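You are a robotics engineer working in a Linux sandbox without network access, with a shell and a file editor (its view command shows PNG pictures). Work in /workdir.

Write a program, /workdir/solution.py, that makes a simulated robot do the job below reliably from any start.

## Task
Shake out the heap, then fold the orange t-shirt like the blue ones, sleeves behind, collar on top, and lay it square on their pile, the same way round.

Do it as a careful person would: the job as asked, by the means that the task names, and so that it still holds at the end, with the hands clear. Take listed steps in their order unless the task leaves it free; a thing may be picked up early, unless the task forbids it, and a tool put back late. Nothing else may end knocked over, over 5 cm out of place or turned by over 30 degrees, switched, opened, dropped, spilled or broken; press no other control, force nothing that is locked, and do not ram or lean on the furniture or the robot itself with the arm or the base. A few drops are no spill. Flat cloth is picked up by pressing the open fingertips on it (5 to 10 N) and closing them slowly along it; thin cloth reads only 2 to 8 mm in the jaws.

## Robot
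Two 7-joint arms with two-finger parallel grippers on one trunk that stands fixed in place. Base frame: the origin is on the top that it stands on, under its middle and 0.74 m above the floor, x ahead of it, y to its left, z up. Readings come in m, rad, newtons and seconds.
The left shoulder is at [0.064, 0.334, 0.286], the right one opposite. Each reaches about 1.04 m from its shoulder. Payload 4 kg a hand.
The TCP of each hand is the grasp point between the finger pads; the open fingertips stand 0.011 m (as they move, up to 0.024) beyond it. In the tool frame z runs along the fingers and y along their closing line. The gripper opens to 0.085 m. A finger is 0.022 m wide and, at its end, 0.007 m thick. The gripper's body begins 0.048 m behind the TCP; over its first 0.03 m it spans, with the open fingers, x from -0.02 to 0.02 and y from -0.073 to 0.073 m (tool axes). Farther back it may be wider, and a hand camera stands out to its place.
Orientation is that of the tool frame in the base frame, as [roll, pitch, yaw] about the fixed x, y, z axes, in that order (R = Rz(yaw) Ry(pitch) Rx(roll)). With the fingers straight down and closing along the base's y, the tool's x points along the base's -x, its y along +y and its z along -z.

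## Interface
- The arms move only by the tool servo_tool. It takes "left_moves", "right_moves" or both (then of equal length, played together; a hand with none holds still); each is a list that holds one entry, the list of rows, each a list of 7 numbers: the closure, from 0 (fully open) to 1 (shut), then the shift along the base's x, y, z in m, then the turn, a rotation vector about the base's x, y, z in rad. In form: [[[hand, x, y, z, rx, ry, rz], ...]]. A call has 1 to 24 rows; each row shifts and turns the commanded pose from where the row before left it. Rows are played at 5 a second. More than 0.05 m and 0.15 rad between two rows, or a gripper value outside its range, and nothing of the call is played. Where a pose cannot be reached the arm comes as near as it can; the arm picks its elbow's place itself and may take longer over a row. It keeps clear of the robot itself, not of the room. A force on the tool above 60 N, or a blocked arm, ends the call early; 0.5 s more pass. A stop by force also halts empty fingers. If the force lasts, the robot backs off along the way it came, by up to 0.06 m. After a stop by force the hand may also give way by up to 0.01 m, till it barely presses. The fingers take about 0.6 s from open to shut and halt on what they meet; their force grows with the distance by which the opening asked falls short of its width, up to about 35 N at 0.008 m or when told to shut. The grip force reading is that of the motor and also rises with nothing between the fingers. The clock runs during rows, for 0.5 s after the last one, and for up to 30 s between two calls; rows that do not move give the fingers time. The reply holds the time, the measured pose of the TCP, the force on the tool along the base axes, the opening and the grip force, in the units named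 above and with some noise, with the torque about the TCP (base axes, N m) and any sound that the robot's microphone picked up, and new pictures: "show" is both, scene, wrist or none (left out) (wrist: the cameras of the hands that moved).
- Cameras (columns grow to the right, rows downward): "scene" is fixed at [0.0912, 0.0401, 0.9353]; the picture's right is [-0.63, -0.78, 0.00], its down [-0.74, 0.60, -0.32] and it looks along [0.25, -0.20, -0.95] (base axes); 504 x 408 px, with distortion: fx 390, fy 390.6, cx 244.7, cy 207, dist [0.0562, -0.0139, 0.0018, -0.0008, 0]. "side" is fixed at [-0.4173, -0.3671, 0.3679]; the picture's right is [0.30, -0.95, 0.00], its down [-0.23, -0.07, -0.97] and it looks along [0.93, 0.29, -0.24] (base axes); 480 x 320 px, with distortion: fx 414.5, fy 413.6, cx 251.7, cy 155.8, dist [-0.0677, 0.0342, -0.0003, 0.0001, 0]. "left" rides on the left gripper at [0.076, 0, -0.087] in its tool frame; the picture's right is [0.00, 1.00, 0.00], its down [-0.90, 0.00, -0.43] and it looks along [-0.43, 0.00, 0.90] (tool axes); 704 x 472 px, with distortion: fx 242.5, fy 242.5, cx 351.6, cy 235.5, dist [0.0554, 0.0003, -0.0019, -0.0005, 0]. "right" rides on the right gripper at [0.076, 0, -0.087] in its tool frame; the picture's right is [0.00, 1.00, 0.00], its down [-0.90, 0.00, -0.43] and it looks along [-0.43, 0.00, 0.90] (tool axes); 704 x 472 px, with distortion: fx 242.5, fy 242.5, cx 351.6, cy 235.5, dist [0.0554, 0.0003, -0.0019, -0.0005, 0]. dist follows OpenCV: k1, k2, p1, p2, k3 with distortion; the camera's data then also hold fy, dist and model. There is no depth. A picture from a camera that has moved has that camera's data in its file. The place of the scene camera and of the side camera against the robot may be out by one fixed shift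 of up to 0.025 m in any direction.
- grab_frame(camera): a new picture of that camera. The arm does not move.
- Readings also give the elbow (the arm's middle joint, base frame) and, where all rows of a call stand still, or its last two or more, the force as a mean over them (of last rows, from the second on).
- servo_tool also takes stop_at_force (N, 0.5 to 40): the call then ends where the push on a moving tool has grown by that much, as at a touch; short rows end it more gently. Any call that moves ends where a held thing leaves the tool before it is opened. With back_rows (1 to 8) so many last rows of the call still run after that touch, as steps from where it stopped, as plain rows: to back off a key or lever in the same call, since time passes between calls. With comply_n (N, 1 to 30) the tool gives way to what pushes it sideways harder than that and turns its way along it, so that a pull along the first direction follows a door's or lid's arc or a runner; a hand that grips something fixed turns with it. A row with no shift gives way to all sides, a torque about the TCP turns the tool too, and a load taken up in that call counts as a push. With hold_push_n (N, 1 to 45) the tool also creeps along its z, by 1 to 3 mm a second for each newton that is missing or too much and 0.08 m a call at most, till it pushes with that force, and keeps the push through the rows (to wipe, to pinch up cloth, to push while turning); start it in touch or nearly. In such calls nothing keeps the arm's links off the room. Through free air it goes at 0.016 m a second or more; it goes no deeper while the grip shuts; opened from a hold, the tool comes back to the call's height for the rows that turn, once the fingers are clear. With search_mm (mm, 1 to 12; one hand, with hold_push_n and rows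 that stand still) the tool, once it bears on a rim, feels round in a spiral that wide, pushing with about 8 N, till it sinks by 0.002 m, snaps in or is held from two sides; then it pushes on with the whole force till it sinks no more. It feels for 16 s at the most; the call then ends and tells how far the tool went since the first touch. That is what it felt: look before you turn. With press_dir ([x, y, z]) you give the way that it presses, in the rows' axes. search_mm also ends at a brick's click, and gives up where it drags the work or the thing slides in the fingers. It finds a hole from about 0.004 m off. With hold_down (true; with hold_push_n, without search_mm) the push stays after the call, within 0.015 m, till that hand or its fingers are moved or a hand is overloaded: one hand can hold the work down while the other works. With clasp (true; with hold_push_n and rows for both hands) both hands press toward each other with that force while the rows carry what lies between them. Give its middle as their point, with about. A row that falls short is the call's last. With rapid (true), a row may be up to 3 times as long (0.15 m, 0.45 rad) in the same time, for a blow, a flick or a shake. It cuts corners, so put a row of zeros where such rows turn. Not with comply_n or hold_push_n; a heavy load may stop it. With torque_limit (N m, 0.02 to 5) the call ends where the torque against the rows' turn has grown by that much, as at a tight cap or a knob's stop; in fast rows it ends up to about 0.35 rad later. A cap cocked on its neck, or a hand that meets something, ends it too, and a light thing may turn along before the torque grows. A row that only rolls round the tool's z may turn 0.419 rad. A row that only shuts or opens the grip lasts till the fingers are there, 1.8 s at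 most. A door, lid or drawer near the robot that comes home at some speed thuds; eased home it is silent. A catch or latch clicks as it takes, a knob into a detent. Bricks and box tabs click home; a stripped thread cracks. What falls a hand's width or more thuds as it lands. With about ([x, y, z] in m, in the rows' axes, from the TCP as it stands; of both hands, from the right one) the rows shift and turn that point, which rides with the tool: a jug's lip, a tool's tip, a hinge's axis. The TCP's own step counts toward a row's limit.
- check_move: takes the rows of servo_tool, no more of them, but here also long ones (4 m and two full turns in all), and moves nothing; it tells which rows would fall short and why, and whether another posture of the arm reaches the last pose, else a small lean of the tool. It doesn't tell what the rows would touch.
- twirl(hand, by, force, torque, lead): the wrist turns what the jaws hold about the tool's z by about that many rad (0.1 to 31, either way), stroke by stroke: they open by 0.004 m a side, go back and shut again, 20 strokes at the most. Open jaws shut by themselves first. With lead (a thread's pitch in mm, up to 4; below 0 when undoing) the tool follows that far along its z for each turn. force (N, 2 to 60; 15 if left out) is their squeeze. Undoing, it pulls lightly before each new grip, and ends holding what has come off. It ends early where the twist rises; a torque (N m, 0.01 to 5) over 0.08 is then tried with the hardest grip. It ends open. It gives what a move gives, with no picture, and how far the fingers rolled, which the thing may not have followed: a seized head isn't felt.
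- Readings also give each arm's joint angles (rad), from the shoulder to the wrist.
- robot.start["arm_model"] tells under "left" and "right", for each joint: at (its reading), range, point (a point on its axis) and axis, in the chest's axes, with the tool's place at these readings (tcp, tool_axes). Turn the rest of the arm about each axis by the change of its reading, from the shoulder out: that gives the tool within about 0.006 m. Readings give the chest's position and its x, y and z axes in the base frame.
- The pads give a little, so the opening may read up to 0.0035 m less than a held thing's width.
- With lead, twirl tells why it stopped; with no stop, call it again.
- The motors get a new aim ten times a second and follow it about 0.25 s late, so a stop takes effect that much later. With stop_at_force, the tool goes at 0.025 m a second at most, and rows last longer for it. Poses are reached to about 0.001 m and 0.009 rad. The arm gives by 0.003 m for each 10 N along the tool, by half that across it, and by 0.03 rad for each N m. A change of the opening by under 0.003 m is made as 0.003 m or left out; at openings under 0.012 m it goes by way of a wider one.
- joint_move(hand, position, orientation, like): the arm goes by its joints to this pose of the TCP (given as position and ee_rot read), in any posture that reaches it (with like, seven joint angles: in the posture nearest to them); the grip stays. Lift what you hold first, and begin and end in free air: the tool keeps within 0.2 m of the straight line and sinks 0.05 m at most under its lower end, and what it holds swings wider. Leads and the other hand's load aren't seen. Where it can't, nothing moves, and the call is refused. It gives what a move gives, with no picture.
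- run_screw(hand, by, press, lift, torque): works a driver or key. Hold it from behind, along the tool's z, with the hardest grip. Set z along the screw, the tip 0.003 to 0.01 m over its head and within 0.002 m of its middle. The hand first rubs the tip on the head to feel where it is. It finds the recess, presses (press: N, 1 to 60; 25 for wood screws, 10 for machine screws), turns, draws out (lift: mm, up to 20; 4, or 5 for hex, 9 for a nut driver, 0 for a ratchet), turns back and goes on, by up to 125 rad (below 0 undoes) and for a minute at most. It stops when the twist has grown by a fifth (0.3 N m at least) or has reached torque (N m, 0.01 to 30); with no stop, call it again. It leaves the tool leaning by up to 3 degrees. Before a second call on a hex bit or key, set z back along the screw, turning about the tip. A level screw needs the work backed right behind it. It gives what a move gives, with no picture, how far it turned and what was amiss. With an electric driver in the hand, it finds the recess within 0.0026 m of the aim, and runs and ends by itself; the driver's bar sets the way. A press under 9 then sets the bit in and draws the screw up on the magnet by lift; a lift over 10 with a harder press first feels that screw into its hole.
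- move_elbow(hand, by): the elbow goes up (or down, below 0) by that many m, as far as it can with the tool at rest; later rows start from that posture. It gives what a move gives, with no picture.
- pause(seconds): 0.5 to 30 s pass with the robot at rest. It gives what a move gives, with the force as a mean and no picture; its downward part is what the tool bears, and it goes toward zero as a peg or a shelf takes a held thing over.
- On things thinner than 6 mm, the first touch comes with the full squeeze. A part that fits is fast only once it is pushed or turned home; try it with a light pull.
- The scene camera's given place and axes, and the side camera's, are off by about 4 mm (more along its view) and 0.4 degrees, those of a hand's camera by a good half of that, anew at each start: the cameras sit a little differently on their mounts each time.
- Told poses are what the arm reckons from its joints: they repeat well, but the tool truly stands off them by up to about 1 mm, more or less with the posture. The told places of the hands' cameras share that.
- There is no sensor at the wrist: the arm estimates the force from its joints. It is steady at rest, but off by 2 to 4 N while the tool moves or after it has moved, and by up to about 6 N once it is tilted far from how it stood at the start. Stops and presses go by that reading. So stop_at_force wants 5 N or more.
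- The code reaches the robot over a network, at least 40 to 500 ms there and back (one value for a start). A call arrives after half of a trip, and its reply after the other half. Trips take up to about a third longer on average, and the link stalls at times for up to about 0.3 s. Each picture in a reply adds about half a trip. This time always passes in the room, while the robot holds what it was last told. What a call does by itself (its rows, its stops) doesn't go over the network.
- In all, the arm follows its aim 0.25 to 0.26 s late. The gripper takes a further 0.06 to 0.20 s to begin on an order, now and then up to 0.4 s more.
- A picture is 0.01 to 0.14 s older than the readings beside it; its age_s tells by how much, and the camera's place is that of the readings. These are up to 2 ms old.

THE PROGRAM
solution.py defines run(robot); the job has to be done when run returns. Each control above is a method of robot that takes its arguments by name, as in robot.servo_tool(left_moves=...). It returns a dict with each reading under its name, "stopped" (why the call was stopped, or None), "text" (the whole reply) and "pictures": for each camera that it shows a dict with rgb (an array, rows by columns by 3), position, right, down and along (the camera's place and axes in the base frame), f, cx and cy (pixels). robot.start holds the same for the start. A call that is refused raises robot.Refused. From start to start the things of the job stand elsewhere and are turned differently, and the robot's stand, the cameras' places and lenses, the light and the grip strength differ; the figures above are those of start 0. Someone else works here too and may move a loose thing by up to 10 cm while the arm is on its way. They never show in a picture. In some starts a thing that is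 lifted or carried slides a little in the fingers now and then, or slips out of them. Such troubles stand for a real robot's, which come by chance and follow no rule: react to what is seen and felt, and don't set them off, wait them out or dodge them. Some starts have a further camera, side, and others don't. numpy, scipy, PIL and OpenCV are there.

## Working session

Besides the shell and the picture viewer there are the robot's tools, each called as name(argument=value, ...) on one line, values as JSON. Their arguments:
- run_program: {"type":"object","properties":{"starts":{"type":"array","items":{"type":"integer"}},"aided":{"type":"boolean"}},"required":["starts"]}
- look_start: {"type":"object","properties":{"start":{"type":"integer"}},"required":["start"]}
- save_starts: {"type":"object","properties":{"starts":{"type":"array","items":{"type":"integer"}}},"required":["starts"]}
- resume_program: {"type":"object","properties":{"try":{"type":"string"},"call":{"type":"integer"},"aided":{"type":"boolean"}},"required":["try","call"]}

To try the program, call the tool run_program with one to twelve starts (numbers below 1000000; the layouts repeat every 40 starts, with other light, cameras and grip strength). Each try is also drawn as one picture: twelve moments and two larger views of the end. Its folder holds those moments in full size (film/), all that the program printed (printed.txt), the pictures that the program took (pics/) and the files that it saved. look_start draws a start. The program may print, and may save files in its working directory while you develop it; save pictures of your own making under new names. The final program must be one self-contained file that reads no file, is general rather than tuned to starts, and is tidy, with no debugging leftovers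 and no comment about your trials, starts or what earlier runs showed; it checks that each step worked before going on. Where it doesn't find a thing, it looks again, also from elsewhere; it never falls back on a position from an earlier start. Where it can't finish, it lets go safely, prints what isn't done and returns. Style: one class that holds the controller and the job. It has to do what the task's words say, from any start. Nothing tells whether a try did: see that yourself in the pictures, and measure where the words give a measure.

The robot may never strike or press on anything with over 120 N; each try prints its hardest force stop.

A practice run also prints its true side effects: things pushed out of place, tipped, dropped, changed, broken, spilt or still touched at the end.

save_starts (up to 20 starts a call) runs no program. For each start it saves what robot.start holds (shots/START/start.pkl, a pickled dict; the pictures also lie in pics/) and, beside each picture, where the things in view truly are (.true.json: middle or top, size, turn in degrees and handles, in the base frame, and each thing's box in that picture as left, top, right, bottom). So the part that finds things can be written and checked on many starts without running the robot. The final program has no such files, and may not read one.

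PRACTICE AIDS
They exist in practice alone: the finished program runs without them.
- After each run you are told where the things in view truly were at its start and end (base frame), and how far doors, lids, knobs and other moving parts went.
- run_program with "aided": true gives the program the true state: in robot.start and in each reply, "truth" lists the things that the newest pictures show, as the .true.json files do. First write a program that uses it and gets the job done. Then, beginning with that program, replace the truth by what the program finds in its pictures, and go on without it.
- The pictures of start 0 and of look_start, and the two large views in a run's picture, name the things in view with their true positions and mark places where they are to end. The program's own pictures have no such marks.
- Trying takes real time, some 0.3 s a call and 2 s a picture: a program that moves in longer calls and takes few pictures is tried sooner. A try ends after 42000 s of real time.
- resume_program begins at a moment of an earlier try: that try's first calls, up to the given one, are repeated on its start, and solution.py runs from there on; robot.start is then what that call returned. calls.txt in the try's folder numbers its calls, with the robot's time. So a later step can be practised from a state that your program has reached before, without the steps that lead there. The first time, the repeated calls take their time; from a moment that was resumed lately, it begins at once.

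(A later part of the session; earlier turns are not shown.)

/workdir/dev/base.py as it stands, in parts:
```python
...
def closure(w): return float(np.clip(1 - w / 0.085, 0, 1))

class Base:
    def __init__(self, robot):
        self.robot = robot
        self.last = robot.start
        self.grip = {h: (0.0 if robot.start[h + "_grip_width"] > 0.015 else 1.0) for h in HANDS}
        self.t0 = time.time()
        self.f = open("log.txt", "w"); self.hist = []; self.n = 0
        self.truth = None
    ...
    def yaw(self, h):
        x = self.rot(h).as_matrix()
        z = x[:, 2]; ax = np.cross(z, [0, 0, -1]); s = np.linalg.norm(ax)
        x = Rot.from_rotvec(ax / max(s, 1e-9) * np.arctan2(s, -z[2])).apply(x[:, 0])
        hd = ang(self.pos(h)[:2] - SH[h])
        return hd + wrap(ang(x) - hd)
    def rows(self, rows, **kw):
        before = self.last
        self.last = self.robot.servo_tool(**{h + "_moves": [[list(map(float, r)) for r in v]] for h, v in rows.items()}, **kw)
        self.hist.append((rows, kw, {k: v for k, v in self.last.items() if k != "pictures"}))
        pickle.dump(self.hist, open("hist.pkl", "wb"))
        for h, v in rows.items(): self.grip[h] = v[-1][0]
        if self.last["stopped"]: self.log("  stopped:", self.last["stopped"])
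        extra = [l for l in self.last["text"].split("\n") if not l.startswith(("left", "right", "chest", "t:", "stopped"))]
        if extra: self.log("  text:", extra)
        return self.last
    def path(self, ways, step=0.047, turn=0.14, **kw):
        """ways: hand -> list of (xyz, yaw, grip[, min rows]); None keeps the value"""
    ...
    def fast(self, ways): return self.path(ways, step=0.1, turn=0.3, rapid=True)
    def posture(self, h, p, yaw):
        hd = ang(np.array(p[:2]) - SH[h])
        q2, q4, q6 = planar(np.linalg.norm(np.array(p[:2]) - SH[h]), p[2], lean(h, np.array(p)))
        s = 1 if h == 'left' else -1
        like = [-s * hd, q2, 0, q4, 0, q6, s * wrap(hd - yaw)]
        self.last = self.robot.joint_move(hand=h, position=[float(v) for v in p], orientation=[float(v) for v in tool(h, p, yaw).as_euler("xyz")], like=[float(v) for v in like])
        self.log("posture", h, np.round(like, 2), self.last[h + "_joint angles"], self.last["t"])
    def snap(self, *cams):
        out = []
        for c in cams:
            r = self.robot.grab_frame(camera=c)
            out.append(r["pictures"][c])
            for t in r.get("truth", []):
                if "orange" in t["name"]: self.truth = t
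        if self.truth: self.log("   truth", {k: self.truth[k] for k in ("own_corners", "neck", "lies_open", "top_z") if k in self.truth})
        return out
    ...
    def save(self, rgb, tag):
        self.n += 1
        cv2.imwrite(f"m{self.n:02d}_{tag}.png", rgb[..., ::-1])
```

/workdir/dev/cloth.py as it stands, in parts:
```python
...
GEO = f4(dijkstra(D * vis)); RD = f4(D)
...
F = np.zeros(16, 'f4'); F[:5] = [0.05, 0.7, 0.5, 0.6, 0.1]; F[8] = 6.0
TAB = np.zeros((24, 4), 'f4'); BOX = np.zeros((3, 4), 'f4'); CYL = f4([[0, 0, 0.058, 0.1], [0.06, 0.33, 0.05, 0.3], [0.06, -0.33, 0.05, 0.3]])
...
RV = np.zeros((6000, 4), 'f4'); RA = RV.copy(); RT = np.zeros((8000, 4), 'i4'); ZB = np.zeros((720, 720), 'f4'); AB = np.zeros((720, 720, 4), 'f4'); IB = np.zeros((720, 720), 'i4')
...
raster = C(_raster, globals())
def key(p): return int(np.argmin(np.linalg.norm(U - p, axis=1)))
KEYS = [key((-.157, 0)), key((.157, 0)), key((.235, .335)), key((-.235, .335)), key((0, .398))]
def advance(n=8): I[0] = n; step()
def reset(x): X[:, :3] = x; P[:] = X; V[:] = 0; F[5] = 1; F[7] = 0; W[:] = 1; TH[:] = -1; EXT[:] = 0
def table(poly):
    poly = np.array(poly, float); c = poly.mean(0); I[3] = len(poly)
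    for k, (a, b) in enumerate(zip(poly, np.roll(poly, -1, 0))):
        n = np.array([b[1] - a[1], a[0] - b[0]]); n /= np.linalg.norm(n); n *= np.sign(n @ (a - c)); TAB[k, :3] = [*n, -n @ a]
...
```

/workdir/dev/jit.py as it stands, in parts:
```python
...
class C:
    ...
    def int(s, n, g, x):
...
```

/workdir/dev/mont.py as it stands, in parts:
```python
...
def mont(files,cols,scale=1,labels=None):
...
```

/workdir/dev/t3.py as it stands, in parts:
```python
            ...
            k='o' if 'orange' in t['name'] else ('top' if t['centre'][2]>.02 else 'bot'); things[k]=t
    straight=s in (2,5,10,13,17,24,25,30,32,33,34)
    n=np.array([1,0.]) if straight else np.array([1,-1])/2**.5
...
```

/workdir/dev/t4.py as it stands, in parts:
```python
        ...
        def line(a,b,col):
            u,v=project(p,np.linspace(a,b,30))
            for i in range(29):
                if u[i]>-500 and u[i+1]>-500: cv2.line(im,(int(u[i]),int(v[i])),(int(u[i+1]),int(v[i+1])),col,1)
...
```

```bash
cd /workdir; cat > dev/kin.py <<'E'
import numpy as np, pickle
from scipy.spatial.transform import Rotation as Rot
M = pickle.load(open('/workdir/shots/0/start.pkl', 'rb'))['arm_model']
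CH = np.array([0, 0, .2857])
def rod(a, t):
    K = np.array([[0, -a[2], a[1]], [a[2], 0, -a[0]], [-a[1], a[0], 0]]); return np.eye(3) + np.sin(t) * K + (1 - np.cos(t)) * K @ K
class Arm:
    def __init__(s, h):
        m = M[h]; s.at = np.array(m['at']); s.lim = np.array(m['range']); s.P = np.array(m['point']) + CH; s.A = np.array(m['axis']); s.A /= np.linalg.norm(s.A, axis=1)[:, None]
        s.tcp = np.array(m['tcp']) + CH; s.R0 = Rot.from_matrix(np.array(m['tool_axes']).T).as_matrix(); s.q = s.at.copy()
    def fk(s, q):
        R = np.eye(3); t = np.zeros(3); P = []; A = []
        for i in range(7):
            p = R @ s.P[i] + t; a = R @ s.A[i]; P.append(p); A.append(a)
            r = rod(a, q[i] - s.at[i]); R = r @ R; t = r @ (t - p) + p
        return R @ s.tcp + t, R @ s.R0, np.array(P), np.array(A)
    def ik(s, p, R, n=8, W=np.ones(7)):
        q = s.q.copy()
        for it in range(n):
            x, Rx, P, A = s.fk(q)
            e = np.r_[p - x, .3 * Rot.from_matrix(R @ Rx.T).as_rotvec()]
            if np.abs(e).max() < 2e-4: break
            J = np.r_[np.cross(A, x - P).T, .3 * A.T] * W; dq = np.zeros(7); free = np.ones(7, bool)
            for k in range(3):
                Jf = J * free; d = W * (Jf.T @ np.linalg.solve(Jf @ Jf.T + 2e-4 * np.eye(6), e))
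                bad = free & (((q >= s.lim[:, 1] - 1e-6) & (d > 0)) | ((q <= s.lim[:, 0] + 1e-6) & (d < 0)))
                if not bad.any(): break
                free &= ~bad
            q = np.clip(q + d / max(1, np.abs(d).max() / .25), *s.lim.T)
        s.q = q; return s.fk(q)
if __name__ == '__main__':
    np.set_printoptions(precision=2, suppress=True, linewidth=200)
    H = pickle.load(open('/workdir/runs/005_start32/hist.pkl', 'rb'))
    for h in ('left', 'right'):
        a = Arm(h); a.q = np.array(H[0][2][h + '_joint angles']); p, R = a.fk(a.q)[:2]
        for rows, kw, r in H[1:]:
            for row in rows.get(h, []):
                for k in range(2):
                    p = p + np.array(row[1:4]) / 2; R = Rot.from_rotvec(np.array(row[4:]) / 2).as_matrix() @ R; a.ik(p, R)
            if h in rows and len(rows[h]) > 6: print(h, a.q, np.array(r[h + '_joint angles']), np.array(r[h + '_position']) - p)
E
python3 dev/kin.py
```

```text
left [ 0.28  0.26 -0.25  1.59  0.07  1.3  -0.55] [ 0.29  0.26 -0.26  1.59  0.07  1.3  -0.55] [-0.  0. -0.]
left [ 0.26  0.6  -0.61  1.83  0.44  0.86  0.78] [ 0.18  0.63 -0.73  1.83  0.53  0.88  0.69] [-0.  0. -0.]
left [ 0.35  0.76 -0.47  1.91  0.58  0.61  0.66] [ 0.28  0.79 -0.58  1.92  0.71  0.65  0.54] [-0.  0. -0.]
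left [ 0.11 -0.05 -0.8   1.75 -0.04  1.43  0.87] [-0.07 -0.07 -0.96  1.75 -0.06  1.43  0.9 ] [-0.  0. -0.]
left [ 0.15  0.78 -0.57  1.54  0.48  0.96  0.92] [ 0.08  0.81 -0.69  1.55  0.59  0.99  0.83] [-0.  0.  0.]
left [-0.54 -0.05 -0.2   1.77 -0.01  1.43  0.35] [-0.67 -0.06 -0.32  1.78 -0.02  1.42  0.35] [-0.  0. -0.]
left [ 0.74  0.75 -0.55  2.01  0.71  0.58 -1.18] [ 0.73  0.75 -0.57  2.01  0.73  0.59 -1.21] [0. 0. 0.]
left [-0.35 -0.11 -1.16  1.66 -0.1   1.53  0.54] [-0.35 -0.12 -1.15  1.67 -0.12  1.53  0.55] [0. 0. 0.]
left [ 0.02  0.92 -0.84  1.43  0.72  1.12  0.36] [ 0.06  0.89 -0.76  1.44  0.66  1.07  0.39] [-0. -0. -0.]
left [-1.13 -0.06 -0.73  1.75 -0.05  1.43  0.41] [-0.93 -0.06 -0.55  1.76 -0.04  1.43  0.39] [-0. -0. -0.]
left [ 0.52  0.87 -0.74  1.87  0.85  0.75 -1.13] [ 0.56  0.83 -0.66  1.88  0.77  0.7  -1.07] [0. 0. 0.]
left [ 0.12  0.14 -1.34  1.36  0.14  1.75 -0.73] [ 0.22  0.09 -1.16  1.36  0.08  1.74 -0.67] [-0.  0.  0.]
left [ 0.15  1.   -0.88  1.29  0.77  1.2  -0.36] [ 0.2   0.95 -0.75  1.29  0.66  1.15 -0.31] [-0. -0. -0.]
left [-1.63 -0.11 -1.14  1.75 -0.1   1.43  0.51] [-1.06 -0.07 -0.68  1.77 -0.04  1.42  0.4 ] [-0. -0. -0.]
right [ 0.25  0.75 -0.29  1.84  0.35  0.6  -0.69] [ 0.26  0.76 -0.29  1.83  0.36  0.6  -0.7 ] [-0.  0. -0.]
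right [ 0.54  0.33 -0.5   0.8   0.19  1.93 -0.87] [ 0.56  0.33 -0.48  0.8   0.18  1.93 -0.87] [-0.  0. -0.]
right [-0.15  0.51 -0.24  2.31  0.35  0.36 -0.32] [-0.15  0.51 -0.24  2.31  0.35  0.35 -0.32] [ 0.  0. -0.]
right [-0.42 -0.39 -0.3   1.99 -0.11  1.53  0.3 ] [-0.4  -0.4  -0.29  1.99 -0.11  1.53  0.28] [-0.  0.  0.]
right [-0.22  0.64 -0.38  1.76  0.31  0.8  -0.17] [-0.14  0.62 -0.28  1.77  0.23  0.78 -0.1 ] [-0.  0.  0.]
right [ 0.19  0.34 -0.53  1.13  0.17  1.71 -0.67] [ 0.27  0.33 -0.41  1.13  0.13  1.71 -0.64] [-0.  0. -0.]
right [-0.08  0.7  -0.2   1.95  0.26  0.51 -0.89] [-0.03  0.69 -0.13  1.96  0.17  0.49 -0.81] [0. 0. 0.]
right [-0.27 -0.38 -0.19  1.91 -0.08  1.61 -1.24] [-0.15 -0.38 -0.14  1.91 -0.06  1.61 -1.31] [-0.  0.  0.]
right [-0.12  0.67 -0.25  1.66  0.2   0.83 -1.53] [-0.05  0.66 -0.14  1.67  0.12  0.83 -1.46] [-0.  0. -0.]
right [ 0.12  0.4  -0.67  1.07  0.25  1.74 -0.71] [ 0.19  0.38 -0.55  1.08  0.2   1.73 -0.68] [-0.  0. -0.]
right [-0.1   0.56 -0.24  2.44  0.71  0.2  -0.16] [-0.05  0.55 -0.19  2.45  0.59  0.17 -0.04] [-0.  0.  0.]
right [-0.62 -0.58 -0.4   1.7  -0.23  1.98  0.74] [-0.46 -0.55 -0.39  1.7  -0.21  1.96  0.61] [-0.  0.  0.]
right [-0.18  0.75 -0.57  1.62  0.48  0.93 -0.01] [-0.19  0.75 -0.6   1.62  0.5   0.93 -0.03] [-0.  0. -0.]
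right [ 0.13  0.31 -0.64  1.18  0.19  1.7  -0.73] [ 0.12  0.32 -0.65  1.18  0.2   1.71 -0.73] [-0.  0.  0.]
```

```bash
cd /workdir; cat > dev/mock.py <<'E'
"""Local stand-in for the robot: own cloth model, min-norm IK, simple renderer."""
import numpy as np, cv2, pickle, os, sys
sys.path.insert(0, '/workdir/dev')
from scipy.spatial.transform import Rotation as Rot
import cloth as C, kin
LAY = pickle.load(open('/workdir/dev/lay.pkl', 'rb'))
LAY[25]['pile'] = np.array([.35, .32]); LAY[25]['yaw'] = 93
HANDS = ('left', 'right')
def ext(w): return 0.024 - (0.0567 - np.sqrt(0.057 ** 2 - (w / 2 - 0.006) ** 2))
def starpoly(c, r):
    a = np.pi / 2 + np.arange(10) * np.pi / 5; k = np.where(np.arange(10) % 2, .42, 1.) * r
    return np.c_[c[0] + k * np.cos(a), c[1] + k * np.sin(a)]
TEX = np.zeros((2, 450, 500, 3), 'u1'); TEX[:] = (238, 150, 60)
px = lambda P: np.int32(np.asarray(P) * 1000 + [250, 10])
for f in (0, 1):
    cv2.polylines(TEX[f], [px(C.OUT)], True, (205, 125, 45), 3); cv2.line(TEX[f], px((-.157, .02)), px((.157, .02)), (215, 130, 50), 2)
    cv2.ellipse(TEX[f], px((0, .42)), (58, 62 if f == 0 else 40), 0, 0, 360, (200, 120, 45), 3)
cv2.fillPoly(TEX[0], [px(starpoly((0, .265), .053))], (250, 246, 238))
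PTEX = np.zeros((229, 189, 3), 'u1'); PTEX[:] = (85, 140, 200)
cv2.fillPoly(PTEX, [np.int32(starpoly((0, .06), .065) * 1000 + [94, 0])], (250, 250, 250)); cv2.ellipse(PTEX, (94, 229), (55, 55), 0, 0, 360, (65, 110, 170), 3)
POST = [(x, 0, .09, .023) for x in np.arange(-.09, .07, .03)] + [(0, 0, .015, .046), (0, 0, .05, .035)] + [(-.28 * (z - .1), 0, z, .02) for z in np.arange(.13, .9, .03)]
def spheres(p, R, P, w):
    loc = [(0, s * (w / 2 + .004), .008, .011) for s in (1, -1)] + [(0, s * (w / 2 + .008), -.02, .013) for s in (1, -1)] + [(0, s * (w / 2 * .6 + .028), -.06, .02) for s in (1, -1)]
    loc += [(0, 0, -.09, .04), (0, 0, -.125, .04), (0, 0, -.16, .042), (0, 0, -.2, .038), (0, 0, -.25, .042), (0, 0, -.31, .055), (.08, 0, -.098, .022), (.055, .025, -.165, .028), (.055, -.025, -.165, .028)]
    loc = np.array(loc); S = [np.c_[p + loc[:, :3] @ R.T, loc[:, 3]]]
    S.append(np.c_[np.linspace(P[5], P[3], 6)[1:], [.042, .042, .046, .046, .065]]); S.append(np.c_[np.linspace(P[3], P[1], 8)[1:], [.048] * 6 + [.065]])
    S.append(np.c_[np.linspace([*P[1][:2], .2], [*P[1][:2], .02], 5), [.047] * 5])
    return np.concatenate(S)
ICO = None
def ico():
    from scipy.spatial import ConvexHull
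    k = np.arange(26) + .5; z = 1 - 2 * k / 26; a = k * 2.39996; V = np.c_[np.sqrt(1 - z * z) * np.cos(a), np.sqrt(1 - z * z) * np.sin(a), z]
    return V * 1.06, ConvexHull(V).simplices
IV, IT = ico()
class Refused(Exception): pass
class Mock:
    Refused = Refused
    def __init__(s, start, heap=True, bend=0.022, film=None, slip=0.0):
        s.rng = np.random.RandomState(start); L = s.L = LAY[start % 40]; e = float(np.nanmedian(L['edge'][:2])); s.t = 0; s.notes = []; s.film = []; s.filming = film; s.slip = slip
        r2 = 2 ** .5
        if L['straight']: s.poly = np.array([(e, .6), (e, -.6), (e - .24, -.6), (e - .62, -.22), (-.15, -.22), (-.15, .22), (e - .62, .22), (e - .24, .6)]); s.poly = s.poly[cv2.convexHull(s.poly.astype('f4'), returnPoints=False)[:, 0]]
        else:
            uv = lambda u, v: ((u + v) / r2, (v - u) / r2)
            s.poly = np.array([uv(e, .58), uv(e, -.62), (-.24, -.55), (-.24, .1), (-.05, .29), (.58 * r2 - .29, .29)])
        C.table(s.poly); C.F[0] = bend; s.setpile(L['pile'], np.radians(L['yaw']))
        C.CYL[0, 2:] = .047, .1
        s.arm = {h: kin.Arm(h) for h in HANDS}
        st = pickle.load(open(f'/workdir/shots/{start % 40}/start.pkl', 'rb')); s.st0 = st
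        s.p = {}; s.R = {}; s.P = {}; s.w = {h: .085 for h in HANDS}; s.c = {h: 0. for h in HANDS}; s.hold = {h: None for h in HANDS}; s.force = {h: np.zeros(3) for h in HANDS}
        for h in HANDS: s.arm[h].q = np.array(st[h + '_joint angles']); s.p[h], s.R[h], s.P[h], _ = s.arm[h].fk(s.arm[h].q)
        s.cmd = {h: (s.p[h].copy(), s.R[h].copy()) for h in HANDS}; s.quiet = 0; s.mingap = 1; s.maxopen = 0
        s.tint = s.rng.uniform(.9, 1.1, 3) * s.rng.uniform(.75, 1.05)
        if heap: s.heap(np.array(L['heap']), start)
        s.start = s.reply(['scene']); s.start['arm_model'] = st['arm_model']
    def setpile(s, c, a):
        s.pc, s.pa = np.array(c, float), a; C.BOX[0, :2] = c; C.BOX[1, :2] = np.cos(a), np.sin(a); C.BOX[2, :2] = -np.sin(a), np.cos(a)
    def heap(s, c, seed):
        f = f'/workdir/dev/heap{seed % 13}.npy'
        if not os.path.exists(f):
            rng = np.random.RandomState(seed % 13); C.table([(-9, -9), (9, -9), (9, 9), (-9, 9)])
            C.reset(np.c_[C.U + 2, np.full(C.N, .5)]); i = C.key((rng.uniform(-.13, .13), rng.uniform(.05, .36))); C.W[i] = 0; C.KV[:] = 0; C.TH[:, 0] = i
            for k in range(200): C.advance()
            for k in range(200):
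                C.KV[i, :3] = .12 * np.sin(k * .09 + seed), .12 * np.cos(k * .07), -.22; C.advance()
            C.W[:] = 1; C.TH[:] = -1
            for k in range(260):
                d = C.X[:, :2] - C.X[:, :2].mean(0); n = np.linalg.norm(d, axis=1)[:, None]; C.EXT[:, :2] = -d / n * 25 * (n > .095) * (k < 160); C.advance()
            np.save(f, C.X[:, :3] - [*C.X[:, :2].mean(0), 0]); C.table(s.poly)
        C.reset(Rot.from_euler('z', s.rng.uniform(0, 7)).apply(np.load(f)) + [*c, 0])
        for k in range(30): C.advance()
    def flat(s, c, a, up=True):
        U = (C.U - [0, .21]) * [1 if up else -1, 1]; C.reset(Rot.from_euler('z', a - np.pi / 2).apply(np.c_[U, np.full(C.N, .05)]) + [*c, 0])
        for k in range(80): C.advance()
    def note(s, t):
        if not s.notes or s.notes[-1][1][:14] != t[:14] or s.t - s.notes[-1][0] > 3: s.notes.append((round(s.t, 1), t))
    def reply(s, cams=(), stopped=None):
        r = dict(t=s.t, stopped=stopped, text='', pictures={c: s.render(c) for c in cams})
        for h in HANDS:
            w = s.w[h] if s.hold[h] is None or s.w[h] > .006 else .005
            r.update({h + '_position': s.p[h].round(4).tolist(), h + '_ee_rot': Rot.from_matrix(s.R[h]).as_euler('xyz').tolist(), h + '_force': (s.force[h] + s.rng.normal(0, .8, 3)).round(1).tolist(),
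                      h + '_grip_width': round(w, 4), h + '_finger_force': 0, h + '_joint angles': s.arm[h].q.round(3).tolist(), h + '_elbow': s.P[h][3].tolist()})
        X = C.X[:, :3]; r['truth'] = [dict(name='orange t-shirt', centre=X.mean(0).tolist(), own_corners=X[C.KEYS[:4]].round(3).tolist(), neck=X[C.KEYS[4]].round(3).tolist(), lies_open=s.open(), top_z=float(X[:, 2].max()))]
        s.maxopen = max(s.maxopen, r['truth'][0]['lies_open'])
        return r
    def open(s):
        im = np.zeros((500, 500), 'u1')
        for t in np.int32((C.X[:, :2] - C.X[:, :2].mean(0))[C.T] * 500 * 16 + 250 * 16): cv2.fillConvexPoly(im, t, 1, shift=4)
        return round(im.sum() * 4e-6 / .1425, 2)
    def camera(s, c):
        if c in HANDS:
            R = s.R[c]; a = np.array([-.43, 0, .9]); a /= np.linalg.norm(a); r = np.array([0, 1., 0])
            return dict(position=s.p[c] + R @ [.076, 0, -.087], right=R @ r, down=R @ np.cross(a, r), along=R @ a, f=242.5, fy=242.5, cx=351.6, cy=235.5, dist=[0] * 5), 704, 472
        if c == 'film':
            a = np.array([-.62, .25, -.75]); a /= np.linalg.norm(a); r = np.cross(a, [0, 0, 1]); r /= np.linalg.norm(r)
            return dict(position=np.array([.28, -.05, .12]) - a * 1.1, right=r, down=np.cross(a, r), along=a, f=420, fy=420, cx=200, cy=160, dist=[0] * 5), 400, 320
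        p = s.st0['pictures'][c]; return {**{k: np.array(p[k]) for k in ('position', 'right', 'down', 'along')}, **{k: p[k] for k in ('f', 'cx', 'cy')}, 'fy': p['f'], 'dist': [0] * 5}, p['rgb'].shape[1], p['rgb'].shape[0]
    def render(s, c):
        p, W, H = s.camera(c); B = np.array([p['right'], p['down'], p['along']]); o = p['position']
        V = [C.X[:, :3]]; A = [np.c_[C.U, C.NRM[:, 2], C.NRM[:, 0] + .5 * C.NRM[:, 1]]]; T = [np.c_[C.T, np.ones(C.NT)]]; n = C.N
        ex, ey = C.BOX[1, :3], C.BOX[2, :3]; q = np.array([(-1, -1), (1, -1), (1, 1), (-1, 1)]); top = np.r_[s.pc, .042] + q[:, :1] * ex * .0945 + q[:, 1:] * ey * .1145
        V += [top, top * [1, 1, 0]]; A += [np.c_[(q + 1) * [94, 114], q]] * 2; T += [np.array([(0, 1, 2, 3), (0, 2, 3, 3)] + [t for i in range(4) for t in ((i, (i + 1) % 4, i + 4, 4), ((i + 1) % 4, i + 4, (i + 1) % 4 + 4, 4))]) + [n, n, n, 0]]; n += 8
        for h in HANDS + ('post',):
            S = np.array(POST) if h == 'post' else spheres(s.p[h], s.R[h], s.P[h], s.w[h])
            if c == 'film' and h != 'post': S = np.r_[S[:9], S[12:13], S[-6:]]
            for i, x in enumerate(S):
                if h == c and 6 <= i <= 14: continue
                V.append(x[:3] + IV * x[3]); A.append(np.c_[IV, IV[:, 0]]); T.append(np.c_[IT + n, np.full(len(IT), 5 if h == 'post' or i < 8 else 6)]); n += len(IV)
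        V = (np.concatenate(V) - o) @ B.T; T = np.concatenate(T); z = np.where(V[:, 2] > .02, V[:, 2], -1)
        C.RV[:n, :3] = np.c_[V[:, 0] / z * p['f'] + p['cx'], V[:, 1] / z * p['f'] + p['cy'], 1 / z]; C.RA[:n] = np.concatenate(A); C.RT[:len(T)] = T; C.I[4:7] = len(T), W, H
        u, v = np.meshgrid((np.arange(W, dtype='f4') - p['cx']) / p['f'], (np.arange(H, dtype='f4') - p['cy']) / p['f']); d = np.stack([u, v, np.ones_like(u)], -1) @ B
        k = -o[2] / np.minimum(d[..., 2], -1e-6); g = o[:2] + d[..., :2] * k[..., None]; on = ((g @ C.TAB[:C.I[3], :2].T + C.TAB[:C.I[3], 2]) < 0).all(-1)
        C.ZB[:H, :W] = np.where(on, 1 / k, 0); C.IB[:] = 0; C.raster(); m = C.IB[:H, :W]; a = C.AB[:H, :W]
        im = np.where(on[..., None], np.float32([92, 135, 108]), np.float32([205, 175, 135]))
        for i, f in ((1, 1), (2, 0)):
            b = a[m == i]; t = px(b[:, :2]); im[m == i] = TEX[f][t[:, 1].clip(0, 449), t[:, 0].clip(0, 499)] * (.55 + .45 * np.abs(b[:, 2] * .95 + .25 * b[:, 3]))[:, None]
        t = np.int32(a[m == 3]); im[m == 3] = PTEX[t[:, 1].clip(0, 228), t[:, 0].clip(0, 188)]; im[m == 4] = 40, 75, 120
        im[m == 5] = 45; im[m == 6] = 200 + 30 * a[m == 6][:, 2:3]
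        zb = C.ZB[:H, :W]; dep = 1 / np.maximum(zb, .5); im *= (1 - np.clip((dep - cv2.GaussianBlur(dep, (0, 0), 2.5)) * 50, 0, .3) * (zb > 0))[..., None]
        p['rgb'] = np.clip(cv2.GaussianBlur(im, (0, 0), .7) * s.tint + s.rng.normal(0, 2, (H, W, 1)), 0, 255).astype('u1'); return p
    def grab_frame(s, camera): s.wait(.3); return s.reply([camera])
    def pause(s, seconds): s.wait(seconds); return s.reply()
    def wait(s, t):
        for k in range(int(round(t / .1))): s.tick({h: (s.p[h], s.R[h], s.w[h]) for h in HANDS})
    def shot(s, tag=''):
        im = s.render('film')['rgb'][..., ::-1].copy(); cv2.putText(im, f'{s.t:.1f} {tag}', (3, 16), 0, .5, (0, 255, 255), 1); s.film.append(im)
    def catch(s, h):
        L = (C.X[:, :3] - s.p[h]) @ s.R[h]; w = s.w[h]
        ok = (abs(L[:, 0]) < .0125) & (abs(L[:, 1]) < w / 2 + .009) & (L[:, 2] < ext(w) + .0065) & (L[:, 2] > -.05) & (C.W > 0)
        if not ok.any(): return
        i = np.nonzero(ok)[0]; L = L[i]; lay = np.clip(ext(w) - L[:, 2], 0, .03)
        y = L[:, 1]; lo, hi = max(y.min() - .006, -w / 2), min(y.max() + .006, w / 2); m = (lo + hi) / 2; half = (hi - lo) / 2
        E = np.c_[L[:, 0], np.tanh((y - m) / .004) * (.0022 + lay * .3), .021 - np.clip(half - abs(y - m), -.0, .05) * .9 - lay * .5]
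        s.hold[h] = dict(i=i, L=L, E=E, w=w); C.W[i] = 0
        C.TH[:, HANDS.index(h)] = i[np.argmin(C.GEO[:, i], axis=1)]
    def drop(s, h):
        if s.hold[h] is not None: C.W[s.hold[h]['i']] = 1; s.hold[h] = None; C.TH[:, HANDS.index(h)] = -1
    def tick(s, goal):
        """0.1 s"""
        moving = False
        for h in HANDS:
            p, R, w = goal[h]; w = np.clip(w, s.w[h] - .016, s.w[h] + .016)
            if w < s.w[h] - 1e-4 and s.hold[h] is None and s.w[h] > .008: s.catch(h)
            if w > s.w[h] + 1e-4 and w > .012: s.drop(h)
            mv = np.abs(p - s.p[h]).max() > 1e-5 or np.abs(R - s.R[h]).max() > 1e-4
            if mv:
                s.p[h], s.R[h], s.P[h], _ = s.arm[h].ik(p, R); e = np.linalg.norm(s.p[h] - p); a = Rot.from_matrix(s.R[h] @ R.T).magnitude()
                if e > .004 or a > .06: s.note(f'short {h} {e:.3f} {a:.2f} at {p.round(2)} q {s.arm[h].q.round(2)}')
            k = s.hold[h]; moving |= k is not None and (mv or w != s.w[h]); s.w[h] = w
            if k is not None:
                f = np.clip(1 - w / k['w'], 0, 1); L = k['L'] + (k['E'] - k['L']) * [f, f, np.sqrt(1 - (1 - f) ** 2)]; x = s.p[h] + L @ s.R[h].T; x[:, 2] = np.maximum(x[:, 2], .002)
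                C.KV[k['i'], :3] = (x - C.X[k['i'], :3]) / .1
                if s.slip and s.p[h][2] > .08 and mv and s.rng.rand() < s.slip: s.drop(h); s.note('slip ' + h)
            tips = s.p[h] + np.array([(x, y * (w / 2 + .004), ext(w)) for x in (-.011, .011) for y in (-1, 1)]) @ s.R[h].T
            d = tips[:, :2] - s.pc; g = np.where((abs(d @ C.BOX[1, :2]) < .0945) & (abs(d @ C.BOX[2, :2]) < .1145), .042, 0) - tips[:, 2]
            s.force[h] = np.array([0, 0, max(0, g.max() + .002) * 3300])
            if s.force[h][2] > 25: s.note(f'press {h} {s.force[h][2]:.0f} N at {s.p[h].round(3)}')
        if all(s.hold[h] is not None for h in HANDS):
            a, b = s.hold['left']['i'], s.hold['right']['i']; over = (np.linalg.norm(C.X[a, None, :3] - C.X[b, :3], axis=2) - C.GEO[np.ix_(a, b)]).max()
            d = s.p['right'] - s.p['left']; f = max(0, over) * 300 * d / np.linalg.norm(d); s.force['left'] += f; s.force['right'] -= f
            if over > .03: s.note(f'overstretch {over:.3f}')
        S = {h: spheres(s.p[h], s.R[h], s.P[h], s.w[h]) for h in HANDS}; S['post'] = np.array(POST); S['l'] = S['left'][:15]; S['r'] = S['right'][:15]; S['lb'] = S['left'][-9:]; S['rb'] = S['right'][-9:]
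        for a, b in (('left', 'right'), ('left', 'post'), ('right', 'post'), ('l', 'lb'), ('r', 'rb')):
            g = np.linalg.norm(S[a][:, None, :3] - S[b][:, :3], axis=2) - S[a][:, None, 3] - S[b][:, 3]; s.mingap = min(s.mingap, g.min())
            if g.min() < 0: s.note(f'HIT {a}-{b} {g.min():.3f} {np.unravel_index(g.argmin(), g.shape)} L{s.p["left"].round(2)} R{s.p["right"].round(2)}')
        for h in HANDS:
            if (S[h][4:15, 2] - S[h][4:15, 3]).min() < 0: s.note('HIT table ' + h)
        s.t += .1; held = any(k is not None for k in s.hold.values())
        if held: s.quiet = 0
        if s.quiet < 12: C.advance(80); s.quiet += 1
        if s.filming and held and round(s.t * 10) % s.filming == 0: s.shot()
    def servo_tool(s, left_moves=None, right_moves=None, rapid=False, stop_at_force=None, show=None, **kw):
        mv = {h: np.array(m[0], float) for h, m in (('left', left_moves), ('right', right_moves)) if m}; n = len(next(iter(mv.values()))); k = 3 if rapid else 1
        for m in mv.values():
            if len(m) != n or not 1 <= n <= 24 or np.linalg.norm(m[:, 1:4], axis=1).max() > .05 * k or np.linalg.norm(m[:, 4:], axis=1).max() > .15 * k or m[:, 0].min() < 0 or m[:, 0].max() > 1: raise Refused('bad rows')
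        s.wait(.2); f0 = {h: s.force[h].copy() for h in mv}; aim = {h: [(s.p[h], s.R[h], s.w[h])] for h in HANDS}
        for i in range(n):
            sub = 2
            if stop_at_force: sub = max(2, int(max(np.linalg.norm(m[i, 1:4]) for m in mv.values()) / .0025))
            if all(np.linalg.norm(m[i, 1:]) < .001 for m in mv.values()) and any(m[i, 0] != s.c[h] for h, m in mv.items()): sub = 8
            for h in HANDS:
                r = mv[h][i] if h in mv else np.r_[s.c[h], np.zeros(6)]; s.c[h] = r[0]
                for j in range(sub):
                    p, R, w = aim[h][-1]; aim[h].append((p + r[1:4] / sub, Rot.from_rotvec(r[4:] / sub).as_matrix() @ R, .085 * (1 - r[0])))
        N = len(aim['left']); stopped = None
        for i in range(1, N + 5):
            a, b = min(i, N - 1), min(max(i - 1, 0), N - 1)
            s.tick({h: ((aim[h][a][0] + aim[h][b][0]) / 2, aim[h][b][1], aim[h][b][2]) for h in HANDS})
            if stop_at_force and any(np.linalg.norm(s.force[h] - f0[h]) > stop_at_force for h in mv): stopped = 'stopped at touch'; s.wait(.4); break
        s.wait(.2)
        return s.reply({'wrist': list(mv), 'scene': ['scene'], 'both': ['scene', *mv]}.get(show, ()), stopped)
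    def joint_move(s, hand, position, orientation, like=None):
        a = s.arm[hand]; a.q = np.array(like, float); s.p[hand], s.R[hand], s.P[hand], _ = a.ik(np.array(position), Rot.from_euler('xyz', orientation).as_matrix(), 40); s.wait(7); return s.reply()
    def topview(s, c=None, size=300):
        c = C.X[:, :2].mean(0) if c is None else c; keep = s.camera
        s.camera = lambda _: (dict(position=np.r_[c, 2.], right=np.array([0, -1., 0]), down=np.array([-1., 0, 0]), along=np.array([0, 0, -1.]), f=1000, fy=1000, cx=size / 2, cy=size / 2, dist=[0] * 5), size, size)
        im = s.render('film')['rgb'][..., ::-1].copy(); s.camera = keep; return im
E
cat > dev/x1.py <<'E'
import sys,time; sys.path.insert(0,'/workdir/dev')
from mock import *; from mont import mont
exec(open('/workdir/dev/base.py').read())
os.chdir('/tmp')
ims=[]
for bend in (0.015,0.03):
    m=Mock(2,heap=False,bend=bend); m.flat((.35,0),np.pi); b=Base(m); t0=time.time()
    for h,y in (('left',.4),('right',-.4)): b.posture(h,[.4,y,.3],0.)
    P=lambda x,y,z:np.array([.56-y,x,z])
    def pinch(at,yaw):
        b.fast({h:[(np.r_[p[:2],.12],yaw[h],closure(.04))] for h,p in at.items()})
        b.path({h:[(np.r_[p[:2],.025],None,None),(np.r_[p[:2],.0255],None,1),(None,None,1,2)] for h,p in at.items()})
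    for s in (1,-1):
        Y={'left':.38,'right':.015}
        pinch({h:P(s*.095,y,0) for h,y in Y.items()},{h:0. for h in Y})
        b.path({h:[(P(s*.06,y,.11),None,1),(P(-s*.03,y,.17),None,1,4)] for h,y in Y.items()}); m.shot()
        b.path({h:[(P(s*.085,y,.04),None,1,7),(P(s*.092,y,.03),None,1),(None,None,closure(.03)),(P(s*.1,y,.12),None,None)] for h,y in Y.items()})
        b.fast({'left':[([.4,.4,.3],None,0)],'right':[([.4,-.4,.3],None,0)]}); m.film.append(m.topview())
    X={'left':.085,'right':-.085}
    pinch({h:P(x,.2,0) for h,x in X.items()},{'left':np.pi/2,'right':-np.pi/2})
    b.path({h:[(P(x,.2,.27),None,1,8),(None,None,1,3)] for h,x in X.items()}); m.shot()
    b.path({h:[(P(x,.14,.2),None,1,3),(P(x,.05,.12),None,1,4)] for h,x in X.items()}); m.shot()
    b.path({h:[(P(x,-.03,.04),None,1,4),(None,None,closure(.03)),(P(x,-.04,.12),None,None)] for h,x in X.items()})
    b.fast({'left':[([.4,.4,.3],None,0)],'right':[([.4,-.4,.3],None,0)]}); m.film.append(m.topview()); m.shot()
    ims+=m.film; print(time.time()-t0,m.t,m.notes[:5])
cv2.imwrite('/workdir/v/a.png',mont(ims,4))
E
python3 dev/x1.py
```

```text
Traceback (most recent call last):
  File "/workdir/dev/x1.py", line 16, in <module>
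    b.path({h:[(P(s*.06,y,.11),None,1),(P(-s*.03,y,.17),None,1,4)] for h,y in Y.items()}); m.shot()
    ~~~~~~^^^^^^^^^^^^^^^^^^^^^^^^^^^^^^^^^^^^^^^^^^^^^^^^^^^^^^^^^^^^^^^^^^^^^^^^^^^^^^^
  File "<string>", line 86, in path
  File "<string>", line 53, in rows
  File "/workdir/dev/mock.py", line 187, in servo_tool
    s.tick({h: ((aim[h][a][0] + aim[h][b][0]) / 2, aim[h][b][1], aim[h][b][2]) for h in HANDS})
    ~~~~~~^^^^^^^^^^^^^^^^^^^^^^^^^^^^^^^^^^^^^^^^^^^^^^^^^^^^^^^^^^^^^^^^^^^^^^^^^^^^^^^^^^^^^
  File "/workdir/dev/mock.py", line 159, in tick
    d = s.p['right'] - s.p['left']; f = max(0, over) * 300 * d / np.linalg.norm(d); s.force['left'] += f; s.force['right'] -= f
                                                                                    ^^^^^^^^^^^^^^^^^^^^
numpy._core._exceptions._UFuncOutputCastingError: Cannot cast ufunc 'add' output from dtype('float64') to dtype('int64') with casting rule 'same_kind'
```

View /workdir/v/a.png

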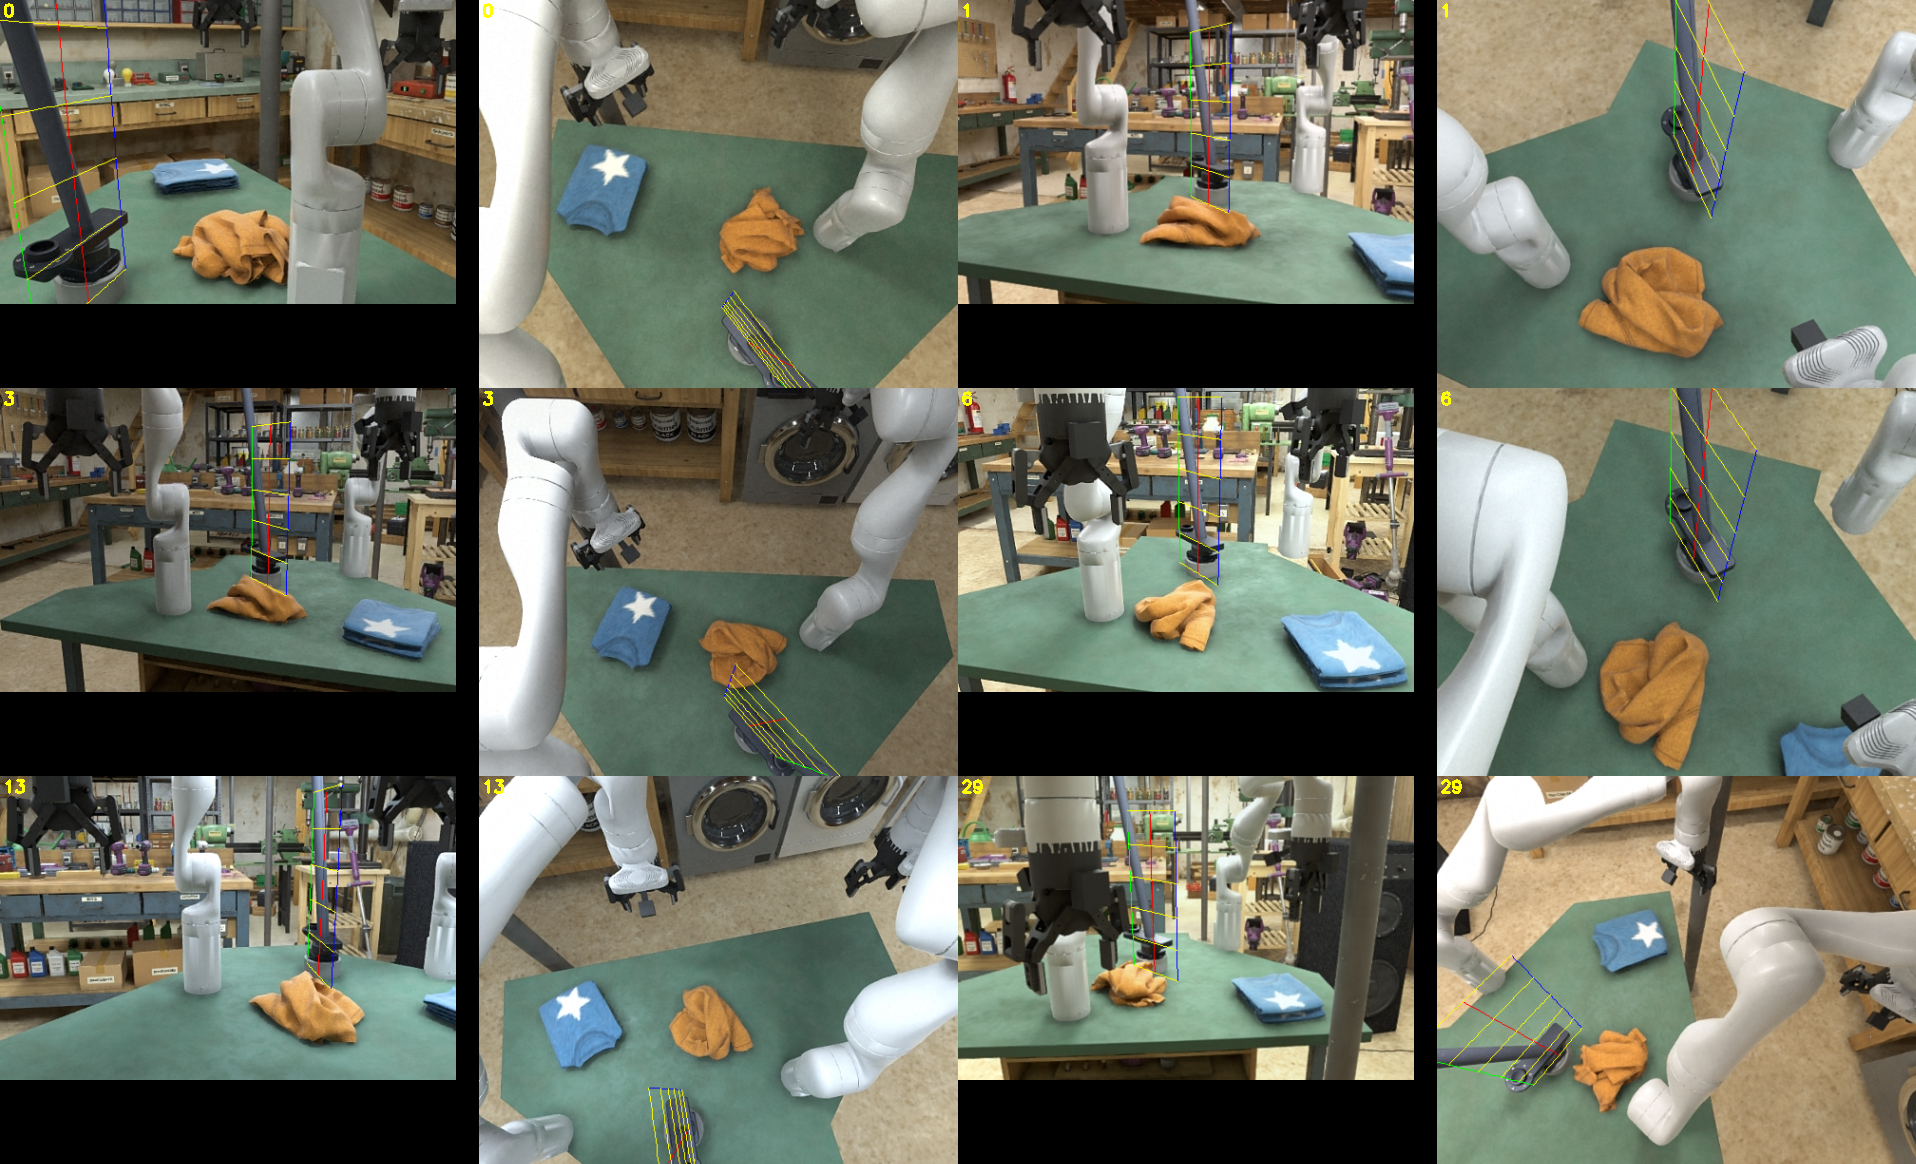

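```bash
cd /workdir; sed -i 's/np.array(\[0, 0, max(0, g.max() + .002) \* 3300\])/np.array([0., 0, max(0, g.max() + .002) * 3300])/' dev/mock.py; rm v/a.png; python3 dev/x1.py
```

```text
14.57710599899292 54.4000000000005 []
7.225676536560059 54.4000000000005 []
```

View /workdir/v/a.png

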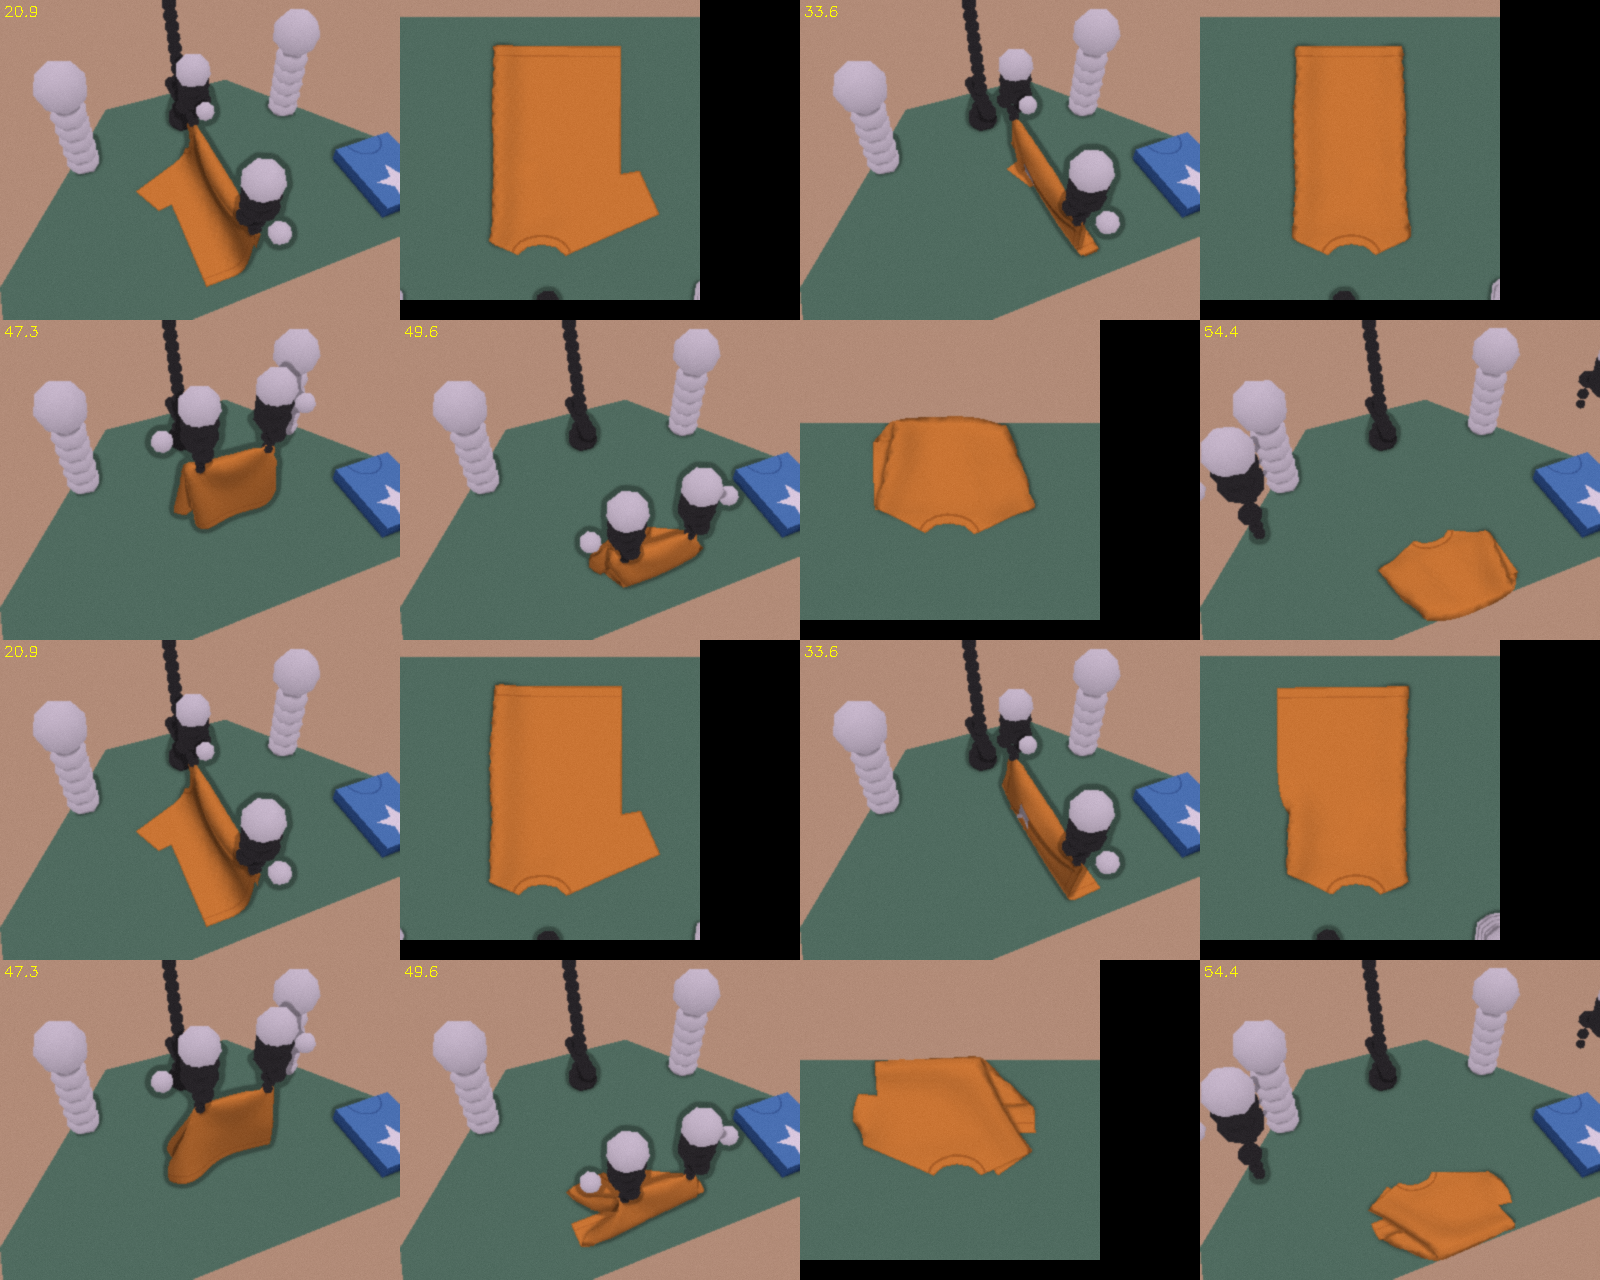

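```bash
cd /workdir; sed -i 's/for i, f in ((1, 1), (2, 0)):/for i, f in ((1, 0), (2, 1)):/' dev/mock.py; sed -i 's/U = (C.U - \[0, .21\]) \* \[1 if up else -1, 1\]/U = (C.U - [0, .21]) * [1 if up else -1, 1]/' dev/mock.py
cat > dev/x2.py <<'E'
import sys,time; sys.path.insert(0,'/workdir/dev')
from mock import *; from mont import mont
exec(open('/workdir/dev/base.py').read())
os.chdir('/tmp')
ims=[]
for bend,mode in ((0.015,'hem'),(0.025,'hem'),(0.015,'col'),(0.025,'col')):
    m=Mock(32,heap=False,bend=bend); m.flat((.37,-.1),0.,False); b=Base(m); t0=time.time()
    for h,y in (('left',.4),('right',-.4)): b.posture(h,[.4,y,.3],0.)
    P=lambda x,y,z:np.array([.16+y,x-.1,z])
    def pinch(at,yaw,w=.04):
        b.fast({h:[(np.r_[p[:2],.12],yaw[h],closure(w))] for h,p in at.items()})
        b.path({h:[(np.r_[p[:2],.025],None,None),(np.r_[p[:2],.0255],None,1),(None,None,1,2)] for h,p in at.items()})
    def park(): b.fast({'left':[([.4,.4,.3],None,0)],'right':[([.4,-.4,.3],None,0)]}); m.film.append(m.topview())
    for s in (1,-1):
        K={'left':(.147,.015),'right':(.215,.315)}
        pinch({h:P(s*x,y,0) for h,(x,y) in K.items()},{h:0. for h in K})
        f=.085
        b.path({h:[(P(s*(f+(x-f)*np.cos(a)),y,.026+(x-f)*.85*np.sin(a)+.012*a/np.pi),None,1,1) for a in np.linspace(0,np.pi,9)[1:]]+[(None,None,closure(.025)),(P(s*(2*f-x),y,.12),None,None)] for h,(x,y) in K.items()})
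        park()
    X={'left':.08,'right':-.08}; yaw={'left':np.pi/2,'right':-np.pi/2}
    y0,y1=(.02,.375) if mode=='hem' else (.375,.02)
    pinch({h:P(x,y0,0) for h,x in X.items()},yaw)
    b.path({h:[(P(x,(y0+y1)/2+(y0-y1)/2*np.cos(a),.026+.15*np.sin(a)+.025*a/np.pi),None,1,1) for a in np.linspace(0,np.pi,15)[1:]]+[(None,None,closure(.025)),(P(x,y1,.14),None,None)] for h,x in X.items()})
    park()
    pinch({h:P(x,y1,0) for h,x in X.items()},yaw,.06)
    b.path({h:[(P(x,.2,.24),None,1,8),(None,None,1,3)] for h,x in X.items()}); m.shot()
    ex,ey=C.BOX[1,:2],C.BOX[2,:2]
    Q=lambda x,y,z:np.r_[m.pc+ex*x+ey*y,z]
    b.path({h:[(Q(x,-.1,.27),None,1,8),(Q(x,-.09,.24),None,1,2),(Q(x,-.0,.17),None,1,4)] for h,x in X.items()}); m.shot()
    b.path({h:[(Q(x,.075,.075),None,1,4),(None,None,closure(.03)),(Q(x,.075,.16),None,None)] for h,x in X.items()})
    park(); m.shot()
    ims+=m.film[1:]; print(time.time()-t0,m.t,m.notes[:5],C.X[:,2].max())
cv2.imwrite('/workdir/v/a.png',mont(ims,6,.8))
E
python3 dev/x2.py
```

```text
25.575204849243164 65.20000000000057 [(27.2, 'HIT left-right -0.002 (np.int64(11), np.int64(23)) L[ 0.17 -0.25  0.12] R[ 0.47 -0.32  0.12]')] 0.08258151
33.44908118247986 65.20000000000057 [(27.2, 'HIT left-right -0.002 (np.int64(11), np.int64(23)) L[ 0.17 -0.25  0.12] R[ 0.47 -0.32  0.12]')] 0.09856082
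14.67092490196228 65.60000000000055 [(27.2, 'HIT left-right -0.002 (np.int64(11), np.int64(23)) L[ 0.17 -0.25  0.12] R[ 0.47 -0.32  0.12]')] 0.061930206
34.46628451347351 65.60000000000055 [(27.2, 'HIT left-right -0.002 (np.int64(11), np.int64(23)) L[ 0.17 -0.25  0.12] R[ 0.47 -0.32  0.12]')] 0.10316298
```

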